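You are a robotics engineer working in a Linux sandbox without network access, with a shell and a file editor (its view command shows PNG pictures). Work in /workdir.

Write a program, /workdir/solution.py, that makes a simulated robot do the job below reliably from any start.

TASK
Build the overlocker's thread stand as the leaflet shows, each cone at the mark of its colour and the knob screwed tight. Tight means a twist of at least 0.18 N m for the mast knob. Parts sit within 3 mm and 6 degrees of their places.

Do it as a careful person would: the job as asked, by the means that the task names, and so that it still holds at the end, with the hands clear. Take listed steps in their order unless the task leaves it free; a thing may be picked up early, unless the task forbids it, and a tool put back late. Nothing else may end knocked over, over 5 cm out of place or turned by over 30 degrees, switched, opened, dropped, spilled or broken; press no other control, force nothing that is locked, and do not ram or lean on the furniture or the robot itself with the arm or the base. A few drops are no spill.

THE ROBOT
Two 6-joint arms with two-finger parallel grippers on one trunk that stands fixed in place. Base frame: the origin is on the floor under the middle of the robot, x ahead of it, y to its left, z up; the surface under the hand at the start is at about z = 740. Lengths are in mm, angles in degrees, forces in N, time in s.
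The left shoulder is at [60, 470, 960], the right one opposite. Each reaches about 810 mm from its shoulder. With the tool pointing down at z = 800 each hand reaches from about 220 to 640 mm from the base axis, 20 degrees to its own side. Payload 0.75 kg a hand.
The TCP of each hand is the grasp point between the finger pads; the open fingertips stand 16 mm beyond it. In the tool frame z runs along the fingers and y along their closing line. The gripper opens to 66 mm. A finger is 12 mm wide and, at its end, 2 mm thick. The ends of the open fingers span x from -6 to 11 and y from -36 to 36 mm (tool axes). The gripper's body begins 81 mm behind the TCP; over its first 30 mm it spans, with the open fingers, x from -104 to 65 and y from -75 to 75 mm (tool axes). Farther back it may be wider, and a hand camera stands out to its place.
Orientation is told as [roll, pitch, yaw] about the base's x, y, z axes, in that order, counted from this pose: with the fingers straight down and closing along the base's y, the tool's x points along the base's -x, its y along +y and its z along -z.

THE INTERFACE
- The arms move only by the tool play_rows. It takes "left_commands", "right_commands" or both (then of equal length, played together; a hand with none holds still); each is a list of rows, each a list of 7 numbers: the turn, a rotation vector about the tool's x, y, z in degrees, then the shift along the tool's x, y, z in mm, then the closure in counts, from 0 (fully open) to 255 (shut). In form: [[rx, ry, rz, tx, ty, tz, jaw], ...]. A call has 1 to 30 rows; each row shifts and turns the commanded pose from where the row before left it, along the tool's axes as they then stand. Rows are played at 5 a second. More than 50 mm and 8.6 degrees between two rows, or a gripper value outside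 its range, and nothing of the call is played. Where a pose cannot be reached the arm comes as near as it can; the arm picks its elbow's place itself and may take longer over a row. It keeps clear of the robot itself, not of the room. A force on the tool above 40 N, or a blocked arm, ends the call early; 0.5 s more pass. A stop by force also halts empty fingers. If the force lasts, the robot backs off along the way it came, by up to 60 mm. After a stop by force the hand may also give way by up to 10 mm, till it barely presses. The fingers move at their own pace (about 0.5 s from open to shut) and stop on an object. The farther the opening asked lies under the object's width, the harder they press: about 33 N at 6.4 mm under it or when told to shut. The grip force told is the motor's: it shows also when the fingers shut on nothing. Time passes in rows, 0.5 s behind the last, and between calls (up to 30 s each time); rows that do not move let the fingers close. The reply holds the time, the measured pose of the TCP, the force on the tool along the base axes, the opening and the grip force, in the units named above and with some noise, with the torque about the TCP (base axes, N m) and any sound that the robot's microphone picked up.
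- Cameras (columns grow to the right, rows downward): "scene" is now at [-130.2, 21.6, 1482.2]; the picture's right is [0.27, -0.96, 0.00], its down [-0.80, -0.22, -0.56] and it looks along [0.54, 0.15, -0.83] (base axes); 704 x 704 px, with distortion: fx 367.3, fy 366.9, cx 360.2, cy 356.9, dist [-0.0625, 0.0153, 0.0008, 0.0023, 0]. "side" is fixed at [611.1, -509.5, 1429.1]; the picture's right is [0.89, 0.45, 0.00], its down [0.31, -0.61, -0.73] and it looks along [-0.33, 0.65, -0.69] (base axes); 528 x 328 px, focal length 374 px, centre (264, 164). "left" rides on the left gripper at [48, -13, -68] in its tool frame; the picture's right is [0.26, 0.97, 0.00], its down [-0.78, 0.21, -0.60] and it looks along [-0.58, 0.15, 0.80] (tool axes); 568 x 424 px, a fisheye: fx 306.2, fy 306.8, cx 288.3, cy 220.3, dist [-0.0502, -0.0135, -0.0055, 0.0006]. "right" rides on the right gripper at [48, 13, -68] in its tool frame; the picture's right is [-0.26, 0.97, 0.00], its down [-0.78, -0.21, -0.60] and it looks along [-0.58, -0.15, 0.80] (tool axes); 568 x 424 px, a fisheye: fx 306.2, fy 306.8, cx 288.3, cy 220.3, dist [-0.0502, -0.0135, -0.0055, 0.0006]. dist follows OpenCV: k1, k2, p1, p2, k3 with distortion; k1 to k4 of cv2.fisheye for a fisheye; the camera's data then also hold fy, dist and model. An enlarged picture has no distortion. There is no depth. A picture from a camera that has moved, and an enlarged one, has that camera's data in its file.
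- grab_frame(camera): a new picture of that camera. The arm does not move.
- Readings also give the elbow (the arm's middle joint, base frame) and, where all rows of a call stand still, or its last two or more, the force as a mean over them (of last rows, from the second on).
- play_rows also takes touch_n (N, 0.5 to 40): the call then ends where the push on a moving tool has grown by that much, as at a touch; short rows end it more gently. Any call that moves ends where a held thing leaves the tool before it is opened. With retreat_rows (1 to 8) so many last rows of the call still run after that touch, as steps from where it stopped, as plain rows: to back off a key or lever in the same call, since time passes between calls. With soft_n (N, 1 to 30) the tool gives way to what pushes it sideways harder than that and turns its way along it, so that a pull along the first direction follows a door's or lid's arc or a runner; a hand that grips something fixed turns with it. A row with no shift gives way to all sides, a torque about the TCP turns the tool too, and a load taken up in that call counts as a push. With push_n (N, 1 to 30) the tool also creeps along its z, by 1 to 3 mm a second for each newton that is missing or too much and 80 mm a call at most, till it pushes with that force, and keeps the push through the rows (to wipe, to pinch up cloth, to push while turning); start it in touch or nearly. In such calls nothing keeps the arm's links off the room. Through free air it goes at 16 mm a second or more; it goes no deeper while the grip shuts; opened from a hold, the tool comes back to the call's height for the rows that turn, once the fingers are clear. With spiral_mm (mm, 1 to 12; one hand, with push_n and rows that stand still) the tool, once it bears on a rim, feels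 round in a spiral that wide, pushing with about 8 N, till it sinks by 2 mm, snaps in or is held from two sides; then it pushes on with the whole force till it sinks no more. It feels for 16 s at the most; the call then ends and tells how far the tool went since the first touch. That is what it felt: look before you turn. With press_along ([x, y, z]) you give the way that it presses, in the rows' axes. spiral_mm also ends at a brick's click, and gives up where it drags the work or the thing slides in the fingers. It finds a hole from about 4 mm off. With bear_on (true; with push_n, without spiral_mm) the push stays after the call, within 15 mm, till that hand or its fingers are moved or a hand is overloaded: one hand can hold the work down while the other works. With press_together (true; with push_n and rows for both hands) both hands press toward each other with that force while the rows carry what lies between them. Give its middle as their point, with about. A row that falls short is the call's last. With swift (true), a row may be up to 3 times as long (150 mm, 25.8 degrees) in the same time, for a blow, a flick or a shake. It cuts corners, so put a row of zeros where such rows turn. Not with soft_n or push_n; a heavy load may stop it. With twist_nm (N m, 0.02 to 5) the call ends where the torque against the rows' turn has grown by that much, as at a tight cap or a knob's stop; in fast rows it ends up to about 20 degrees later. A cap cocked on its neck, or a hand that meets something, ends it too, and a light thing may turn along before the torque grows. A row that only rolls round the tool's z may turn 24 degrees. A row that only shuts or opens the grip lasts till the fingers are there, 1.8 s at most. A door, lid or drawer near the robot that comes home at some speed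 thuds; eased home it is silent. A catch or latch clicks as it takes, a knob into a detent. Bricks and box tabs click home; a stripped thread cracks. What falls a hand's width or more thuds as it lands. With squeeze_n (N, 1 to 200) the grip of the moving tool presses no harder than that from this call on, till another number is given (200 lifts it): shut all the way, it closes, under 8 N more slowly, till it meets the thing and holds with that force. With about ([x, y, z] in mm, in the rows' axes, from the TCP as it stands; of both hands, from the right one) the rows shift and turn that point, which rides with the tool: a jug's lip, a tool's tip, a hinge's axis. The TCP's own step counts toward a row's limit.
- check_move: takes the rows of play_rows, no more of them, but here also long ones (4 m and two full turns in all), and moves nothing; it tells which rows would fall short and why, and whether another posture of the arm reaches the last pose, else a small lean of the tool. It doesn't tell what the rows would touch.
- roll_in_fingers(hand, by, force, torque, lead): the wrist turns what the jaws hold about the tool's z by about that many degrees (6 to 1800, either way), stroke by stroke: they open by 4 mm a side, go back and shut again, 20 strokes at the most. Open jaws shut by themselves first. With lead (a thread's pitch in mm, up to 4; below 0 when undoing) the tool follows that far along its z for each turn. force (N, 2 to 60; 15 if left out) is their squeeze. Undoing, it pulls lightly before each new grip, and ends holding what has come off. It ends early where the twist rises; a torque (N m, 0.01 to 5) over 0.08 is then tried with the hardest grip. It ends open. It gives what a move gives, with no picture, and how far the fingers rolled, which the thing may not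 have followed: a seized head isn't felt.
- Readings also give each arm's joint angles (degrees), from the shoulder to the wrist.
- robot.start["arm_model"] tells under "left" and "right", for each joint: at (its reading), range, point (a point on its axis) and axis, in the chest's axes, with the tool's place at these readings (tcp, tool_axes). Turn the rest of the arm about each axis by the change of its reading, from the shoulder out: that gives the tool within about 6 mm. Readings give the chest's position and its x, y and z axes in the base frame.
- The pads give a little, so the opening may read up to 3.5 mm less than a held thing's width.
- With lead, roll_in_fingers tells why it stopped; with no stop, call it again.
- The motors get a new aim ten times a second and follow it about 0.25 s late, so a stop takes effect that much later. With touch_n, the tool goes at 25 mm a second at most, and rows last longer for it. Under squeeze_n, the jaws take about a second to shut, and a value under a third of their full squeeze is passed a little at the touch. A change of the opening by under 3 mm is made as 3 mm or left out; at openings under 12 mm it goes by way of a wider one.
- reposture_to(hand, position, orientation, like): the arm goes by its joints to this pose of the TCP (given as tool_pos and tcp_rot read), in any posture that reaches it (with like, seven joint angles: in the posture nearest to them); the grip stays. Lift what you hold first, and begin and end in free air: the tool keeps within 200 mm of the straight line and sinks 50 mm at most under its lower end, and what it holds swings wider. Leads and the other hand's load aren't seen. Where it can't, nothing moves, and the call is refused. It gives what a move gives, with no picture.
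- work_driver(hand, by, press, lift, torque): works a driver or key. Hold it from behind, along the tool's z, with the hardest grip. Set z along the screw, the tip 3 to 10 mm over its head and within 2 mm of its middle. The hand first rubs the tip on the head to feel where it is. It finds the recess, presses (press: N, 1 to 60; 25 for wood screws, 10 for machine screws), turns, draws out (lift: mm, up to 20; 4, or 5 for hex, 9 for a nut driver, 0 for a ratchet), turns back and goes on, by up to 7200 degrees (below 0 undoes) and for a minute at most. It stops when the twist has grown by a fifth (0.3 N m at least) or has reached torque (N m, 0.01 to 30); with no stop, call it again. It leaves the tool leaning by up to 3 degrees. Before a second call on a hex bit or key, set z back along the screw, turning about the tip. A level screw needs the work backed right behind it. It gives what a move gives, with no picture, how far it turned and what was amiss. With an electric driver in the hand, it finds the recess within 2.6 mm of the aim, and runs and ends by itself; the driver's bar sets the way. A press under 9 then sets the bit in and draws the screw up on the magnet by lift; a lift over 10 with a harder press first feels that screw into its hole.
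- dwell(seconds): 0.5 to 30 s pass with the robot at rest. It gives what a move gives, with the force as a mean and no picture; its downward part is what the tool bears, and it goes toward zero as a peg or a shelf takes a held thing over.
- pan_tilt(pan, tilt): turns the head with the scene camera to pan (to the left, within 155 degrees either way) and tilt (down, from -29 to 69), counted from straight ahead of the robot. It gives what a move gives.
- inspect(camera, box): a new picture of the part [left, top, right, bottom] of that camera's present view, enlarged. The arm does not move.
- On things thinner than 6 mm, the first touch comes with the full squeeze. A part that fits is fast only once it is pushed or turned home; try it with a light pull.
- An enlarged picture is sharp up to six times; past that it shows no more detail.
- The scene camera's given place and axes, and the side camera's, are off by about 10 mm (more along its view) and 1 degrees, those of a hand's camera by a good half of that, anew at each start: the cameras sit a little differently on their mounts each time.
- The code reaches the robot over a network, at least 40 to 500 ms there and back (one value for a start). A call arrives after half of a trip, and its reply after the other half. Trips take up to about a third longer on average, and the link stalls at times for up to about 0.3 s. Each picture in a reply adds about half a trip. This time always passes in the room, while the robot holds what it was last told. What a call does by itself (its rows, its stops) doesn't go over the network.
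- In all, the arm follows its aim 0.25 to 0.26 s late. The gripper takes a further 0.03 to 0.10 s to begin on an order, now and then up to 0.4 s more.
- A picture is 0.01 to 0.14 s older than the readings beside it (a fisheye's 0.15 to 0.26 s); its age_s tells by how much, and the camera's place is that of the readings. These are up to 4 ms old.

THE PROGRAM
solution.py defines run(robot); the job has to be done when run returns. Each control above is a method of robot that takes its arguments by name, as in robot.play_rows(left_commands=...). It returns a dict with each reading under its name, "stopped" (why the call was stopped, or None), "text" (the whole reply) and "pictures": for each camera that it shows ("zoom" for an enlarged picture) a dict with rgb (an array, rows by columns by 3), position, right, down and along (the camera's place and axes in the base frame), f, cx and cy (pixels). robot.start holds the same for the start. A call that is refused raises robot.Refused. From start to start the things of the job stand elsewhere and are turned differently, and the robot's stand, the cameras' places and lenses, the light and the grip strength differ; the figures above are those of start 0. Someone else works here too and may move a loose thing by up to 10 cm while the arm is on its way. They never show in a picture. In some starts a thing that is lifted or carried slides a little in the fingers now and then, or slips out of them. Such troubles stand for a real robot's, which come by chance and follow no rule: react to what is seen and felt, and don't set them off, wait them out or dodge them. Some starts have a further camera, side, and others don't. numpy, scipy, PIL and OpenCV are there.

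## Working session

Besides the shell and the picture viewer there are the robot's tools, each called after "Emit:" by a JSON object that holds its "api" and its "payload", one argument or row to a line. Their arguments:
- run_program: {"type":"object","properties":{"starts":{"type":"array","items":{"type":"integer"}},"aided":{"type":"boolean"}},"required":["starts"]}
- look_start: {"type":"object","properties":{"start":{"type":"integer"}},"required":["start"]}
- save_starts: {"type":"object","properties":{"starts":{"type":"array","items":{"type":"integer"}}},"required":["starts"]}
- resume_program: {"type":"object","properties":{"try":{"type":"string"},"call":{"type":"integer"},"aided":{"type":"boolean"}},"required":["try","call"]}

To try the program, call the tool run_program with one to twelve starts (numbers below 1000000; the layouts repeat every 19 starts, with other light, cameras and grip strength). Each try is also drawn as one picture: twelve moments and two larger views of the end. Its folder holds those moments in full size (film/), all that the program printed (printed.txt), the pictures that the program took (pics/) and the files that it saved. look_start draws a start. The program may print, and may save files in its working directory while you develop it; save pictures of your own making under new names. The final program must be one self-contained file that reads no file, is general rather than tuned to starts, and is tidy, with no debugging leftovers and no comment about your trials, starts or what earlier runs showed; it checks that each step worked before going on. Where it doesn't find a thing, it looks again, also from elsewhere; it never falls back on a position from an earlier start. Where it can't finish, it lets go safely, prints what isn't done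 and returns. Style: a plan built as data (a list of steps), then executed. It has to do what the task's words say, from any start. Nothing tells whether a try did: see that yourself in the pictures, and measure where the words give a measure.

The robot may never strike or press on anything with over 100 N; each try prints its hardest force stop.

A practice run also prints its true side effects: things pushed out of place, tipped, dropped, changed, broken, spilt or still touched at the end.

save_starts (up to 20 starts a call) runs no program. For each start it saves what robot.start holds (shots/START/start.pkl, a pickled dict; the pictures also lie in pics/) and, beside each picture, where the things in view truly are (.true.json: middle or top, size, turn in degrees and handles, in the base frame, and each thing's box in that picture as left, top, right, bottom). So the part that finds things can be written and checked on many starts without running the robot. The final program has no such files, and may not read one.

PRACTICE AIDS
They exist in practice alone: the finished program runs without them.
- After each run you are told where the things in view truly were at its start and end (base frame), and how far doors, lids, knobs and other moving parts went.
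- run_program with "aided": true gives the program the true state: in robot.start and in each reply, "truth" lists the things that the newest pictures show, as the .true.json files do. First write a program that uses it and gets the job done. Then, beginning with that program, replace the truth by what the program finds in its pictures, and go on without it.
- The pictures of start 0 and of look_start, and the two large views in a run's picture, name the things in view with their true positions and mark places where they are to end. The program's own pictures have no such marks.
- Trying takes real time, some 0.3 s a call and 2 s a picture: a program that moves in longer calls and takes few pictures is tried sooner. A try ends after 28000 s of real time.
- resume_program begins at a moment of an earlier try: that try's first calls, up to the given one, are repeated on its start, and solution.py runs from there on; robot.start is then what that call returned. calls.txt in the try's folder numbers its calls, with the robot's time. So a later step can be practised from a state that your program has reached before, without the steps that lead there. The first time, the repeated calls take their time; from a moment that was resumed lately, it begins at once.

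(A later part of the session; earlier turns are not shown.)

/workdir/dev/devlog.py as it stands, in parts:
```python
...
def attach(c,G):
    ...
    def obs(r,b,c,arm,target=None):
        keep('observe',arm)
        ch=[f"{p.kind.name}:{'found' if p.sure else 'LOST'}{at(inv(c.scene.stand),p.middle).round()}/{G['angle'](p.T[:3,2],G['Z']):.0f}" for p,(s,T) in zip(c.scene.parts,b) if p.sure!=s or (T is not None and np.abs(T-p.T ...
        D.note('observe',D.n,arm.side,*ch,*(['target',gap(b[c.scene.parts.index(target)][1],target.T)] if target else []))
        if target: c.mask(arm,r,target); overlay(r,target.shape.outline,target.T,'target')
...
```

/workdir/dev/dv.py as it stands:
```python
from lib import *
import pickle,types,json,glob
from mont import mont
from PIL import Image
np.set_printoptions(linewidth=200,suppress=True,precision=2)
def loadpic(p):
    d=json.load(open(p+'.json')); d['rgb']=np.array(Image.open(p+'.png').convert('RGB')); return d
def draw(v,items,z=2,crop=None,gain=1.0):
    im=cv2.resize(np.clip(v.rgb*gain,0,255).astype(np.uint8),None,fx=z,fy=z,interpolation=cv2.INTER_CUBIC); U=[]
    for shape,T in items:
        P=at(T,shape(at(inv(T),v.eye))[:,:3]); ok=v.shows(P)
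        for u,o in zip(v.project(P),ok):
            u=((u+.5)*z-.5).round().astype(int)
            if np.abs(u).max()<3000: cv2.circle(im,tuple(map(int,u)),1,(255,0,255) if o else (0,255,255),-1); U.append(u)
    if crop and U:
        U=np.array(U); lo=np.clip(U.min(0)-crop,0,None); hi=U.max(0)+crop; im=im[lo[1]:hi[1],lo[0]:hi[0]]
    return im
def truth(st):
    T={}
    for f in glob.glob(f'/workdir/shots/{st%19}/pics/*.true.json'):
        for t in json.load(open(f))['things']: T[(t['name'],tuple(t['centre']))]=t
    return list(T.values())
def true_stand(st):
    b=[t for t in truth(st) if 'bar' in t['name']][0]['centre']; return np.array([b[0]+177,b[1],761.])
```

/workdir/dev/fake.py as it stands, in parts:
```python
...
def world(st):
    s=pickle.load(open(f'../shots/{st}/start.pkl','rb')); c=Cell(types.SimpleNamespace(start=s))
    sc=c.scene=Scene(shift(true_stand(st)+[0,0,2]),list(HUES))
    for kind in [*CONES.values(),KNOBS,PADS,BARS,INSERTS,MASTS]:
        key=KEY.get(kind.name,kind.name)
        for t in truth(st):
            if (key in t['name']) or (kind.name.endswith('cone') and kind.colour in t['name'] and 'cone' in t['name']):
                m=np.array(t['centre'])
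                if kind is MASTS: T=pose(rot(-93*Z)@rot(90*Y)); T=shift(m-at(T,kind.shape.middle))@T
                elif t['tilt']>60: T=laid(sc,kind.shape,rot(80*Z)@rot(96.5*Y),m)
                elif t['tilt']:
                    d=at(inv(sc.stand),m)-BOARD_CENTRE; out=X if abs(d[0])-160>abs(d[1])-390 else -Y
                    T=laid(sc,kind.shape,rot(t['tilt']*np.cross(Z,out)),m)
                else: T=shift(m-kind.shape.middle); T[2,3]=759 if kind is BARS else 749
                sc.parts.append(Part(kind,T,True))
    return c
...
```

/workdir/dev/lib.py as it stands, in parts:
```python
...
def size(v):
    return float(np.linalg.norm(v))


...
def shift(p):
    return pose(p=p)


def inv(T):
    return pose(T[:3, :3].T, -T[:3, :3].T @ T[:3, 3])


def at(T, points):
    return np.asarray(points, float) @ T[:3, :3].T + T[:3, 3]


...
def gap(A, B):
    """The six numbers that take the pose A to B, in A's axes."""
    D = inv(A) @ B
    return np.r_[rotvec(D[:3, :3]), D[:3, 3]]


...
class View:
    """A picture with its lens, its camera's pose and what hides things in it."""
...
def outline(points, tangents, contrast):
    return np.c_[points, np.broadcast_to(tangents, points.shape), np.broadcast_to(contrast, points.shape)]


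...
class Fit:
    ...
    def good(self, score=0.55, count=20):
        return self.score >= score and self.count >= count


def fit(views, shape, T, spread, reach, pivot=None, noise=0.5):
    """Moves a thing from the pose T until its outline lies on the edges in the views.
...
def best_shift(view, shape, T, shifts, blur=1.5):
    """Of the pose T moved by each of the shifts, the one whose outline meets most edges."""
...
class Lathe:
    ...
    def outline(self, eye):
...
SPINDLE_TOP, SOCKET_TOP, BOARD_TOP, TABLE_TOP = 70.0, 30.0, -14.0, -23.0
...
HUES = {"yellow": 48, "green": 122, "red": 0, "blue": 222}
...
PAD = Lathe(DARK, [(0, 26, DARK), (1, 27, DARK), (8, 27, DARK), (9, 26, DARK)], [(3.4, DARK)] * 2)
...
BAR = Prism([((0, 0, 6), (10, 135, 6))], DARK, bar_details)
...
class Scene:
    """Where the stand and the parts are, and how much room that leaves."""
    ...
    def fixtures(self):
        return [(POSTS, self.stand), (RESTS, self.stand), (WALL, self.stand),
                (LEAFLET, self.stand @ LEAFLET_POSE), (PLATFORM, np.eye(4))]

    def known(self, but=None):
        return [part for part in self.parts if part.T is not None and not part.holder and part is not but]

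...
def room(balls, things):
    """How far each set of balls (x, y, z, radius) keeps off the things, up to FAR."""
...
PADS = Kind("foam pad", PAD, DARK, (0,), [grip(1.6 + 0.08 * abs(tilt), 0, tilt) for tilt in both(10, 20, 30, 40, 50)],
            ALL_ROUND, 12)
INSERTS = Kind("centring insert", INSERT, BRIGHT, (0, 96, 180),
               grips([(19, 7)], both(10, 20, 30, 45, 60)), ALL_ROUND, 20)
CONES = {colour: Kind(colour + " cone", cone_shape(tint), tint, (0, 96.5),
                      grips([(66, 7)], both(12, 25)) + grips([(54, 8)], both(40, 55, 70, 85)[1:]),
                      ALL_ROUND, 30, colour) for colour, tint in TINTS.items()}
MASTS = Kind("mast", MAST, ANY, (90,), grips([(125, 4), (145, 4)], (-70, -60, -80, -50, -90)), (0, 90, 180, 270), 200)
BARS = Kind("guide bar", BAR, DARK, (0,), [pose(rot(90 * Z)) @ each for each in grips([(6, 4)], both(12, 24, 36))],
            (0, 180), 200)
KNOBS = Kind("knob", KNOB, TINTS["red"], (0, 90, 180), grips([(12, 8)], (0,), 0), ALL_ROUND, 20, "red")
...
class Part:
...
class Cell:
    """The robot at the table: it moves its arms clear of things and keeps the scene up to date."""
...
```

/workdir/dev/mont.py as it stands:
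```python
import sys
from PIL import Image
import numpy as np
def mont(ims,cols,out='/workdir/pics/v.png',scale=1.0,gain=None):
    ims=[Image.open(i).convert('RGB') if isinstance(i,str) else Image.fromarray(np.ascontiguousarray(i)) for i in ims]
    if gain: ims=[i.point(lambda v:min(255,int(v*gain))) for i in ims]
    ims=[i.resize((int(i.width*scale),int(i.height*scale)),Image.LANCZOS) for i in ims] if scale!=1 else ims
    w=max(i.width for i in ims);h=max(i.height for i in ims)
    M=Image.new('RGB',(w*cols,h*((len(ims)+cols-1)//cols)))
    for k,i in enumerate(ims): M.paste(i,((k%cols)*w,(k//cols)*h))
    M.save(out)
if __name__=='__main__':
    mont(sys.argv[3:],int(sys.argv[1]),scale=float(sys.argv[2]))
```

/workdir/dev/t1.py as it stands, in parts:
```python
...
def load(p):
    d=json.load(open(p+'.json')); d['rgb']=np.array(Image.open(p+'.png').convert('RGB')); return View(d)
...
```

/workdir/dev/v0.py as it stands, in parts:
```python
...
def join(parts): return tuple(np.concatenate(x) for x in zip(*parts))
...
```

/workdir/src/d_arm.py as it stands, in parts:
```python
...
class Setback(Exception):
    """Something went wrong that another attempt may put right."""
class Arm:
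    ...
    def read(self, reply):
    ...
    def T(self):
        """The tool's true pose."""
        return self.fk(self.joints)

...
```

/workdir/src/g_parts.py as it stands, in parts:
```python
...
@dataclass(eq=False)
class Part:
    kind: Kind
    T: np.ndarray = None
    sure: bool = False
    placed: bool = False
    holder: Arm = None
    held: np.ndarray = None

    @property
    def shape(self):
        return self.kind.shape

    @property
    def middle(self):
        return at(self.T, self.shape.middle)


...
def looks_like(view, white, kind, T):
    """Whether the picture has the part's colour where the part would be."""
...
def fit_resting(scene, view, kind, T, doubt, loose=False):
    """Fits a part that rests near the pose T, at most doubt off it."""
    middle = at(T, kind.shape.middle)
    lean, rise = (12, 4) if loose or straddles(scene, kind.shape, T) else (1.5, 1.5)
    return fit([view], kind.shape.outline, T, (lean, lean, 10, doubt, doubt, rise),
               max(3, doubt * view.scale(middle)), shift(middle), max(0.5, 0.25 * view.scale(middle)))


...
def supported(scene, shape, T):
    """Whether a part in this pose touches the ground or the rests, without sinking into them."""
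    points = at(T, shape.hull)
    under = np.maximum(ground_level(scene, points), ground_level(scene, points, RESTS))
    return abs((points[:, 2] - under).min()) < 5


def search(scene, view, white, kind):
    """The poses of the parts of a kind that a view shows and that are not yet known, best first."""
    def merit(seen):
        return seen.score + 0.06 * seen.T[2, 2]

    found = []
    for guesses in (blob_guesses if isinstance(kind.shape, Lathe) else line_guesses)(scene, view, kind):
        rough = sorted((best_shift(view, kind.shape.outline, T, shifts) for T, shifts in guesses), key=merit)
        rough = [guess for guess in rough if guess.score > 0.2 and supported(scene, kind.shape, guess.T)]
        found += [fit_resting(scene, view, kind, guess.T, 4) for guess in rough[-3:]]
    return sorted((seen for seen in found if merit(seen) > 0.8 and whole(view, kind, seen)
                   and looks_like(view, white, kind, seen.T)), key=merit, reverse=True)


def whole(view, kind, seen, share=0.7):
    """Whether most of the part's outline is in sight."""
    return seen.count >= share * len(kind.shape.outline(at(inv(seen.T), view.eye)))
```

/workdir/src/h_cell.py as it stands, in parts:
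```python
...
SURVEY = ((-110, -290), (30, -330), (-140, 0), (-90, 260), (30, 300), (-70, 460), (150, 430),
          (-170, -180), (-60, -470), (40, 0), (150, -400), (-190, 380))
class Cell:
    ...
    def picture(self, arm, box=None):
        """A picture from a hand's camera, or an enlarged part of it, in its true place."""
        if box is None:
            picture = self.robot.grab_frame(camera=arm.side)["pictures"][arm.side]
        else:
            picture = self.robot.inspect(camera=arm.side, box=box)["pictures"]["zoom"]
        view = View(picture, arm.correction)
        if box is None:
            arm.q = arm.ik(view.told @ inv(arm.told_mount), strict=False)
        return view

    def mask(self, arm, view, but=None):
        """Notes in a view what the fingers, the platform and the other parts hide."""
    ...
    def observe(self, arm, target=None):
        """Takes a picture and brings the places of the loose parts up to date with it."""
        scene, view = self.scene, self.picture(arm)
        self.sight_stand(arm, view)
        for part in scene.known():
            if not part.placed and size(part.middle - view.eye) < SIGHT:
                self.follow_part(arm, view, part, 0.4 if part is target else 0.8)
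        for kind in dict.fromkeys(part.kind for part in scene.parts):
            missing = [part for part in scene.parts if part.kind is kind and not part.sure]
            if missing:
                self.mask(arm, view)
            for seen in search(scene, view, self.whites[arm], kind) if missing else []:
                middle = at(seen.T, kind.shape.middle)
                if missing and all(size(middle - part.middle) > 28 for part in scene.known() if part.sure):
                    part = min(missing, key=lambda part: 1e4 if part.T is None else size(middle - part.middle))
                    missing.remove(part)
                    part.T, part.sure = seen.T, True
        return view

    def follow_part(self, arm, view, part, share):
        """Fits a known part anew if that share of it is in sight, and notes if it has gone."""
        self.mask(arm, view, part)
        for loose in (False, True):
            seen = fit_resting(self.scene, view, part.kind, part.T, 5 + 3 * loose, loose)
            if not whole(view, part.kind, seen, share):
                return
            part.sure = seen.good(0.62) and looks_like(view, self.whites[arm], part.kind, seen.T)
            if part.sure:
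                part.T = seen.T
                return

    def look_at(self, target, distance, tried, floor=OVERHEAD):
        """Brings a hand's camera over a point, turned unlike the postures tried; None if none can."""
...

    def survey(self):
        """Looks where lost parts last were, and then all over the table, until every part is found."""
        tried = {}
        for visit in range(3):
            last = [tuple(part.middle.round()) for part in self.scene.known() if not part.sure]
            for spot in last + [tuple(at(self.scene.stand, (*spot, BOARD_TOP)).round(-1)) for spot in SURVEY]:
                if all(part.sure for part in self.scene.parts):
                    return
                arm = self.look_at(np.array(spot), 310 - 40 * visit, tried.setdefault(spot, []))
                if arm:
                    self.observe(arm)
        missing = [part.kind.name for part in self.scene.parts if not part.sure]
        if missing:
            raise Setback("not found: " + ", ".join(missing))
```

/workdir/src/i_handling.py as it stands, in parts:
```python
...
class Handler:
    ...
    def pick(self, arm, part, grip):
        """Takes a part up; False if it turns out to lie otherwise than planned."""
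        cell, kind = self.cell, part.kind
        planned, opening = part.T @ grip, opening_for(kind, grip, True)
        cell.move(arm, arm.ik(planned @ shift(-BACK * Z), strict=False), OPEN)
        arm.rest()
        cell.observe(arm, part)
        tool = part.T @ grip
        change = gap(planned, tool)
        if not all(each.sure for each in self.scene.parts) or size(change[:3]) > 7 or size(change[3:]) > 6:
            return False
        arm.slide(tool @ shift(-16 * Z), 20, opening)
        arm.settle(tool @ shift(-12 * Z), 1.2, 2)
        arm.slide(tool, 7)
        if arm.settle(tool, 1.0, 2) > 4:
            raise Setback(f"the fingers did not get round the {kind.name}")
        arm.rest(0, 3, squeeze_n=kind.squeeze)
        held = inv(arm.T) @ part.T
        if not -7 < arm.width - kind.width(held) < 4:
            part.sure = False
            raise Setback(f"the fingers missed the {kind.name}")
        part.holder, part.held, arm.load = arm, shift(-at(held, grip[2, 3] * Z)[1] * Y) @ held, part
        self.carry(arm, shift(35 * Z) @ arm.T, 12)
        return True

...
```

```bash
cd /workdir; python3 - <<'E'
p='src/g_parts.py'; s=open(p).read()
a=s.index("def search("); b=s.index("def whole(")
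s=s[:a]+'''def merit(seen):
    """How far a sighting is to be believed; a part with a short outline or on its side less so."""
    return seen.score + 0.03 * seen.T[2, 2] - 2 / max(seen.count, 1)


def vacant(scene, shape, T):
    """Whether a part in this pose would keep out of the things that are known."""
    points = at(T, shape.middle + 0.9 * (shape.skin - shape.middle))
    things = scene.fixtures() + [(part.shape, part.T) for part in scene.known() if part.sure]
    return room(np.c_[points, np.zeros(len(points))], things) > -2.5


def search(scene, view, white, kind):
    """The parts of a kind that a view shows and that are not yet known, best first."""
    found = []
    for guesses in (blob_guesses if isinstance(kind.shape, Lathe) else line_guesses)(scene, view, kind):
        rough = sorted((best_shift(view, kind.shape.outline, T, shifts) for T, shifts in guesses), key=merit)
        rough = [guess for guess in rough if guess.score > 0.2 and supported(scene, kind.shape, guess.T)]
        found += [fit_resting(scene, view, kind, guess.T, 4) for guess in rough[-3:]]
    for seen in sorted(found, key=merit, reverse=True):
        if (merit(seen) > 0.8 and whole(view, kind, seen) and vacant(scene, kind.shape, seen.T)
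                and looks_like(view, white, kind, seen.T)):
            yield seen


'''+s[b:]
s=s.replace("""    sure: bool = False
""","""    sure: int = 0
""")
s=s.replace('''class Part:
''','''class Part:
    """A part at the pose T, which sure pictures in a row have borne out, or held by an arm."""

''')
open(p,'w').write(s)
p='src/h_cell.py'; s=open(p).read()
a=s.index("            if missing:\n                self.mask(arm, view)"); b=s.index("        return view\n\n    def follow_part")
s=s[:a]+'''            if missing:
                self.mask(arm, view)
                for _, seen in zip(missing, search(scene, view, self.whites[arm], kind)):
                    middle = at(seen.T, kind.shape.middle)
                    part = min((part for part in missing if not part.sure),
                               key=lambda part: np.inf if part.T is None else size(middle - part.middle))
                    part.T, part.sure = seen.T, 1
'''+s[b:]
s=s.replace("""            part.sure = seen.good(0.62) and looks_like(view, self.whites[arm], part.kind, seen.T)
            if part.sure:
                part.T = seen.T
                return
""","""            if seen.good(0.62 if part.sure > 1 else 0.76) and looks_like(view, self.whites[arm], part.kind, seen.T):
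                part.T, part.sure = seen.T, part.sure + 1
                return
        part.sure = 0
""")
a=s.index("    def survey(self):")
s=s[:a]+'''    def survey(self):
        """Looks at the parts that are in doubt, and all over the table, until each has been seen twice."""
        parts, tried = self.scene.parts, {}
        spots = [at(self.scene.stand, (*spot, BOARD_TOP)) for spot in SURVEY]
        for _ in range(40):
            doubts = [part for part in parts if part.sure < 2]
            if not doubts:
                return
            wanted = [(part.middle, 1.5 * part.sure) for part in doubts if part.T is not None]
            wanted += [(spot, 0.5) for spot in spots if not all(part.sure for part in parts)]
            spot = min(wanted, key=lambda want: want[1] + 2 * len(tried.get(tuple(want[0] // 60), [])))[0]
            earlier = tried.setdefault(tuple(spot // 60), [])
            arm = self.look_at(spot, max(220, 300 - 30 * len(earlier)), earlier)
            if arm:
                self.observe(arm)
            else:
                earlier += [self.arms[0].joints] * 3
        raise Setback("not found: " + ", ".join(part.kind.name for part in parts if part.sure < 2))


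'''
s=s.replace("part.sure = False","part.sure = 0")
open(p,'w').write(s)
p='src/i_handling.py'; s=open(p).read()
s=s.replace("part.sure = False","part.sure = 0")
open(p,'w').write(s)
E
cd dev; sed -i 's/if p.sure!=s or/if bool(p.sure)!=bool(s) or/' devlog.py; sed -i 's/Part(kind,T,True)/Part(kind,T,2)/' fake.py; python3 build.py explore6.py
```

```text
(no output)
```

Emit:
{"api": "run_program", "payload": {
  "starts": [0,1],
  "aided": true
}}

```text
start 0: the program ran to its end; ended at 211 s after 96 calls; force stops 0; side effects: ts pad2 is still touched; picture: runs/007_start0/film.png
truly, at the start (base frame, mm): foam pad middle [462.0, -30.0, 753.0], turned -90.0 degrees; centring insert middle [292.0, -10.0, 769.0], turned -90.0 degrees; yellow overlock cone middle [442.0, 445.0, 801.0], turned -90.0 degrees; foam pad middle [483.0, -140.0, 753.0], turned 6.0 degrees; centring insert middle [414.0, -202.0, 765.0], turned -104.0 degrees; green overlock cone middle [355.0, 675.0, 764.0], turned 173.0 degrees; foam pad middle [375.0, -30.0, 753.0], turned -90.0 degrees; centring insert middle [217.0, -10.0, 769.0], turned -90.0 degrees; red overlock cone middle [446.0, 583.0, 801.0], turned 79.0 degrees; foam pad middle [375.0, -120.0, 753.0], turned -90.0 degrees; centring insert middle [280.0, -139.0, 769.0], turned -130.0 degrees; blue overlock cone middle [347.0, 445.0, 801.0], turned -90.0 degrees; square mast middle [302.0, 204.0, 765.0], turned 177.0 degrees; thread guide bar middle [230.0, 205.0, 765.0], turned -90.0 degrees; mast knob middle [309.0, 374.0, 759.0], turned 54.0 degrees; thread stand base middle [407.0, 205.0, 791.0], turned -90.0 degrees
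truly, at the end (base frame, mm): foam pad middle [462.0, -30.0, 753.0], turned -90.0 degrees; centring insert middle [292.0, -10.0, 769.0], turned -90.0 degrees; yellow overlock cone middle [442.0, 445.0, 801.0], turned -90.0 degrees; foam pad middle [483.0, -140.0, 753.0], turned 6.0 degrees; centring insert middle [414.0, -202.0, 765.0], turned -104.0 degrees; green overlock cone middle [355.0, 675.0, 764.0], turned 173.0 degrees; foam pad middle [374.0, -26.0, 778.0], turned -90.0 degrees; centring insert middle [217.0, -10.0, 769.0], turned -90.0 degrees; red overlock cone middle [446.0, 583.0, 801.0], turned 79.0 degrees; foam pad middle [375.0, -120.0, 753.0], turned -90.0 degrees; centring insert middle [280.0, -139.0, 769.0], turned -130.0 degrees; blue overlock cone middle [347.0, 445.0, 801.0], turned -90.0 degrees; square mast middle [302.0, 204.0, 765.0], turned 177.0 degrees; thread guide bar middle [230.0, 205.0, 765.0], turned -90.0 degrees; mast knob middle [309.0, 374.0, 759.0], turned 54.0 degrees; thread stand base middle [407.0, 205.0, 791.0], turned -90.0 degrees
the foam pad sits badly in the hand

start 1: the program ran to its end; ended at 231 s after 126 calls; force stops 0; side effects: none; picture: runs/007_start1/film.png
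truly, at the start (base frame, mm): foam pad middle [512.0, -80.0, 753.0], turned -90.0 degrees; centring insert middle [346.0, -224.0, 769.0], turned 86.0 degrees; yellow overlock cone middle [472.0, 395.0, 801.0], turned 177.0 degrees; foam pad middle [567.0, -160.0, 750.0], turned -37.0 degrees; centring insert middle [326.0, 3.0, 769.0], turned -5.0 degrees; green overlock cone middle [323.0, 471.0, 801.0], turned -77.0 degrees; foam pad middle [432.0, -245.0, 751.0], turned -92.0 degrees; centring insert middle [354.0, -115.0, 769.0], turned 148.0 degrees; red overlock cone middle [526.0, 505.0, 801.0], turned -173.0 degrees; foam pad middle [433.0, -163.0, 753.0], turned -123.0 degrees; centring insert middle [267.0, -145.0, 769.0], turned -90.0 degrees; blue overlock cone middle [397.0, 395.0, 801.0], turned -90.0 degrees; square mast middle [352.0, 154.0, 765.0], turned 178.0 degrees; thread guide bar middle [280.0, 155.0, 765.0], turned -90.0 degrees; mast knob middle [297.0, 375.0, 759.0], turned -90.0 degrees; thread stand board middle [392.0, 155.0, 749.0], turned -90.0 degrees
truly, at the end (base frame, mm): foam pad middle [412.0, 262.0, 767.0], turned 76.0 degrees; centring insert middle [346.0, -224.0, 769.0], turned 86.0 degrees; yellow overlock cone middle [472.0, 395.0, 801.0], turned 177.0 degrees; foam pad middle [567.0, -160.0, 750.0], turned -37.0 degrees; centring insert middle [326.0, 3.0, 769.0], turned -5.0 degrees; green overlock cone middle [323.0, 471.0, 801.0], turned -77.0 degrees; foam pad middle [432.0, -245.0, 751.0], turned -92.0 degrees; centring insert middle [354.0, -115.0, 769.0], turned 148.0 degrees; red overlock cone middle [526.0, 505.0, 801.0], turned -173.0 degrees; foam pad middle [433.0, -163.0, 753.0], turned -123.0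 degrees; centring insert middle [267.0, -145.0, 769.0], turned -90.0 degrees; blue overlock cone middle [397.0, 395.0, 801.0], turned -90.0 degrees; square mast middle [352.0, 154.0, 765.0], turned 178.0 degrees; thread guide bar middle [280.0, 155.0, 765.0], turned -90.0 degrees; mast knob middle [297.0, 375.0, 759.0], turned -90.0 degrees; thread stand base middle [457.0, 155.0, 791.0], turned -90.0 degrees
the foam pad slipped out of the fingers
```

```bash
cd /workdir/runs; for s in 0 1; do echo == $s; cut -c1-330 007_start$s/notes.txt; ls 007_start$s/ov | grep jpg | tr '\n' ' '; done
```

```text
== 0
67 observe 14 right foam pad:found[  74. -344.   -6.]/2 foam pad:found[ -32. -324.   -9.]/0 foam pad:found[ -32. -234.   -9.]/0 centring insert:found[-127. -343.    6.]/0 centring insert:found[-115. -214.    5.]/0
78 observe 15 right foam pad:found[  55. -234.   -9.]/0 centring insert:found[   7. -407.    1.]/16 centring insert:found[-191. -214.    7.]/0
90 observe 16 left blue cone:found[-59. 243.  37.]/0 knob:found[-98. 170.  -5.]/0
102 observe 17 left yellow cone:found[ 35. 240.  38.]/0 green cone:found[-52. 472.  -1.]/96
113 observe 18 left red cone:found[ 40. 378.  37.]/0 mast:found[-179.   37.    2.]/90
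122 observe 19 left
127 observe 20 left
135 observe 21 left
145 observe 22 right
154 observe 23 left
165 observe 24 right
175 observe 25 left
183 observe 26 left
189 observe 27 left guide bar:found[-176.   -0.    2.]/0 mast:found[-104.   -3.    2.]/90
196 observe 28 left
196 plan foam pad left [ 65.3 157.7  -5.7] None
201 observe 29 left target [-0.5 -0.3 -0.  -0.9  0.7  0.5]
205   settle 1.60 s 2.10
208   settle 2.26 s 2.10
211 picked True foam pad w 44.00 grip 8.00
211 !! hover the foam pad sits badly in the hand
211 SETBACK the foam pad sits badly in the hand
211 cpu 61.09
029_target.jpg == 1
61 observe 14 right foam pad:found[ -24. -317.   -9.]/0 foam pad:found[ -25. -399.  -12.]/15 foam pad:found[ 110. -314.  -14.]/13 centring insert:found[-111. -379.    5.]/0 centring insert:found[-103. -269.    5.]/0 centring insert:found[-191. -299.    5.]/0 centring insert:found[-131. -150.    6.]/1 mast:found[-104.    0.    1.
71 observe 15 right foam pad:found[  55. -235.  -10.]/0
81 observe 16 left blue cone:found[-59. 244.  37.]/1 knob:found[-160.  222.   -5.]/0
90 observe 17 left yellow cone:found[ 16. 240.  39.]/0
96 observe 18 left
102 observe 19 left green cone:found[-133.  316.   38.]/0 red cone:found[ 71. 350.  38.]/0
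108 observe 20 left
114 observe 21 left
124 observe 22 right
132 observe 23 left
143 observe 24 right
152 observe 25 left
160 observe 26 right
165 observe 27 right
176 observe 28 left guide bar:found[-177.   -0.    2.]/0
180 observe 29 left
180 plan foam pad left [ 54.3 131.  -19.7] None
185 observe 30 left target [-0.5  0.2 -0.1  0.1  2.6 -0.6]
189   settle 2.76 s 2.10
190   settle 0.95 s 0.00
193 picked True foam pad w 42.50 grip 9.00
201 measure 31 foam pad w 41.00 moved [ -0.9   2.6   0.7 -11.7  -0.1 -11.9] scores ['0.54/52', '0.59/27', '0.31/52', '0.53/51', '0.27/37', '0.33/49', '0.42/31', '0.38/47'] stand 0.77/234 [ 1.6  0.8 -0.9]
208   settle 1.63 s 5.50
210   carry [-0.2  0.1  2.8] F [-17.3   4.4   7.2]
211 measure 32 foam pad w 51.60 moved [ -0.4   3.1   0.4 -10.9  -0.1   1.8] scores ['0.13/15', '0.38/50', '0.54/39', '0.39/44', '0.30/47', '0.43/53', '0.30/64', '0.40/50'] stand 0.77/218 [0.9 0.5 0.5]
219   settle 1.28 s 5.80
220   carry [0.9 0.2 4.8] F [-23.2   6.2  10.8]
222 measure 33 foam pad w 45.60 moved [-3.3 -9.3  1.6  5.7  0.9  2.1] scores ['0.00/14', '0.31/42', '0.93/14', '0.86/50'] stand 0.72/210 [ 0.8  0.7 -0.2]
228   settle 0.75 s 5.00
231 STOP left stopped in row 5 (left hand): the held thing left the tool; the commanded pose is now the measured one
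231 !! check_load the foam pad slipped out of the fingers
231 SETBACK the foam pad slipped out of the fingers
231 cpu 46.97
030_target.jpg 031_held.jpg 032_held.jpg 033_held.jpg 
```

```bash
cd /workdir/runs/007_start1/ov; python3 ../../../dev/mont.py 2 1 030_target.jpg 031_held.jpg 032_held.jpg 033_held.jpg
```

```text
(no output)
```

View /workdir/pics/v.png

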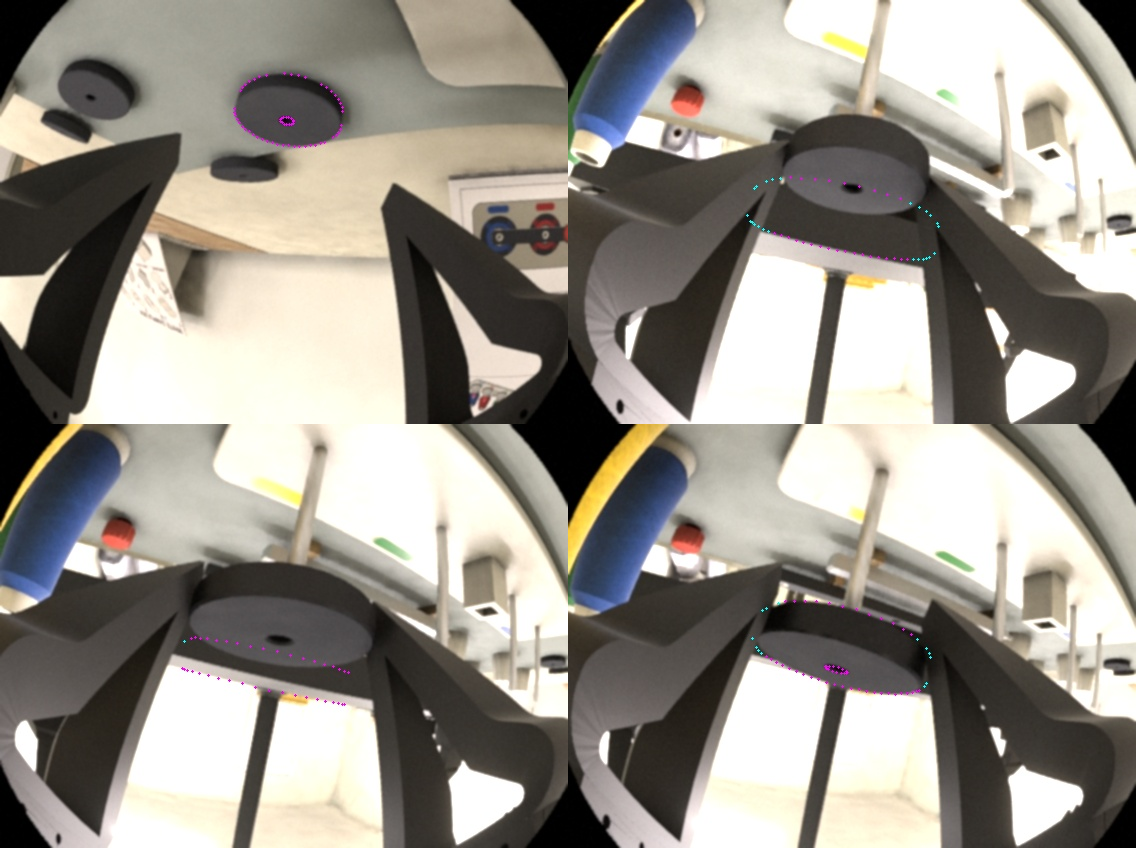

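```bash
cd /workdir/dev; cat >> dv.py <<'E'

def kinds():
    return {k.name:k for k in [*CONES.values(),KNOBS,PADS,INSERTS,BARS,MASTS]}
def state(run,n):
    """cell, arm, view from a saved state"""
    d=f'/workdir/runs/{run}/ov/'; S=pickle.load(open(d+f'{n:03d}.pkl','rb'))
    c=Cell(types.SimpleNamespace(start=pickle.load(open(d+'start.pkl','rb'))))
    c.scene=Scene(S['stand'],S.get('colours',list(HUES))); a=c.arms[S['side']=='right']
    a.q,a.width,a.offsets,a.mount=S['q'],S['width'],S['offsets'],S['mount']; c.whites[a]=S['white']
    for name,T,sure,placed,holder,held in S['parts']:
        p=Part(kinds()[name],T,sure,placed,a if holder else None,held); c.scene.parts.append(p)
        if holder: a.load=p
    v=View(S['raw'],a.correction); c.picture=lambda *x,**k:v
    return c,a,v
E
cat > t12.py <<'E'
from dv import *
ims=[]
for n in (16,):
    c,a,v=state('007_start0',n); c.mask(a,v); sc=c.scene
    T=sc.stand@shift((-177,0,-4))
    f=fit_resting(sc,v,BARS,T,5); print(f.score,f.count,len(BAR.outline(at(inv(T),v.eye))))
    ims.append(draw(v,[(BAR.outline,T)],1,gain=1.3))
c,a,v=state('007_start1',31); c.mask(a,v,a.load)
for sy in (0.78,):
  for sx in (1,0.78):
    def shape(eye):
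        R=a.load.held[:3,:3]; S=R.T@np.diag([sx,sy,1])@R
        r=PAD.outline(eye); r[:,:3]=r[:,:3]@S; r[:,3:6]=r[:,3:6]@S; return r
    T=a.T@shift((11.7,0.1,11.9))@a.load.held
    f=fit([v],shape,T,(2,6,2,3,1,3),12,a.T@shift((3.5,0,12)),0.7); print(sx,f.score,f.count,gap(T,f.T))
    ims.append(draw(v,[(shape,f.T)],2,60,1.5))
mont(ims,2)
E
python3 t12.py
```

```text
0.7804878048780488 123 164
1 0.5818181818181818 55 [-2.39 -1.23 -0.41  0.17  0.31  1.02]
0.78 0.21568627450980393 51 [2.6  3.39 0.09 0.01 0.72 0.92]
```

View /workdir/pics/v.png

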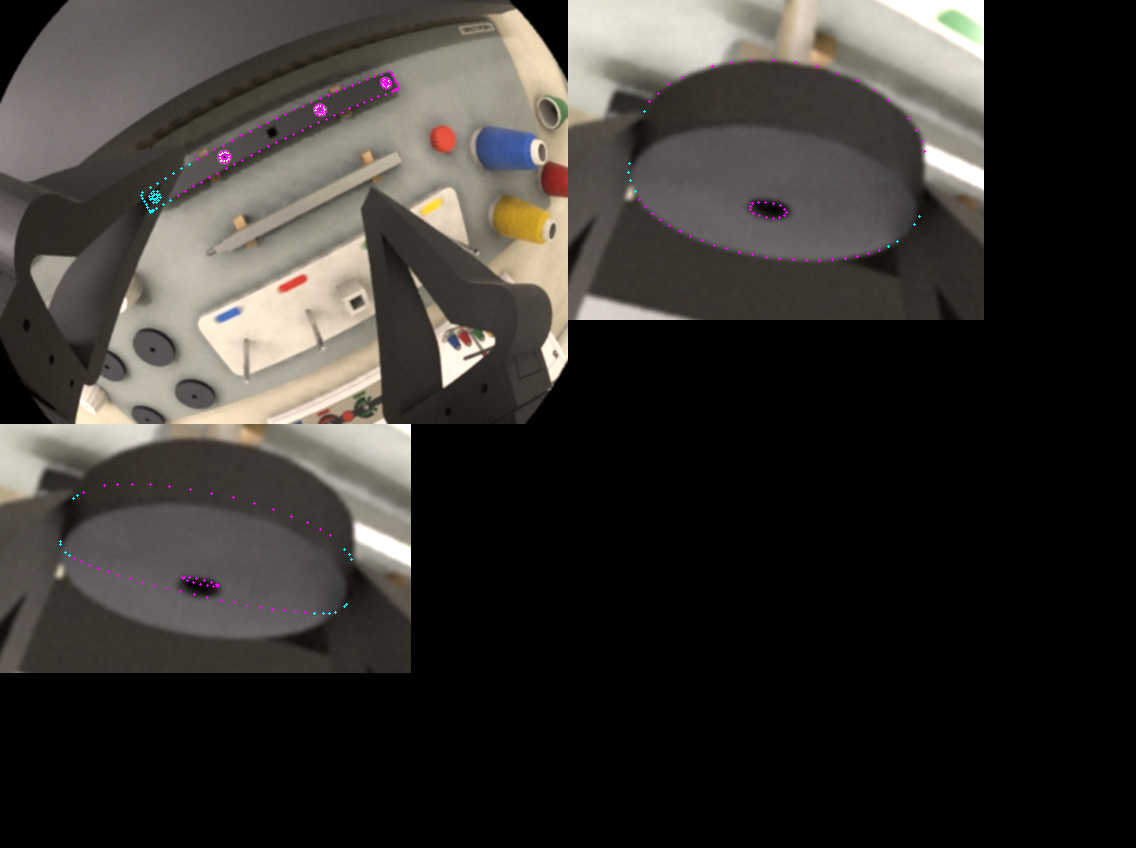

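```bash
cd /workdir; cat runs/007_start1/calls.txt | cut -c1-150 | sed -n '1,6p;100,128p'
```

```text
1 3.2 s play_rows
2 4.8 s play_rows
3 5.6 s play_rows
4 5.7 s grab_frame
5 5.9 s grab_frame
6 10.5 s play_rows
100 200.7 s play_rows
101 200.8 s grab_frame
102 202.9 s play_rows
103 203.9 s play_rows
104 205.4 s play_rows
105 206.4 s play_rows
106 207.4 s play_rows
107 208.4 s play_rows
108 210.0 s play_rows
109 211.2 s play_rows
110 211.3 s grab_frame
111 213.0 s play_rows
112 214.1 s play_rows
113 215.7 s play_rows
114 216.8 s play_rows
115 217.8 s play_rows
116 218.8 s play_rows
117 220.4 s play_rows
118 221.6 s play_rows
119 221.7 s grab_frame
120 223.5 s play_rows
121 224.5 s play_rows
122 225.5 s play_rows
123 226.5 s play_rows
124 227.5 s play_rows
125 228.5 s play_rows
126 230.6 s play_rows
```

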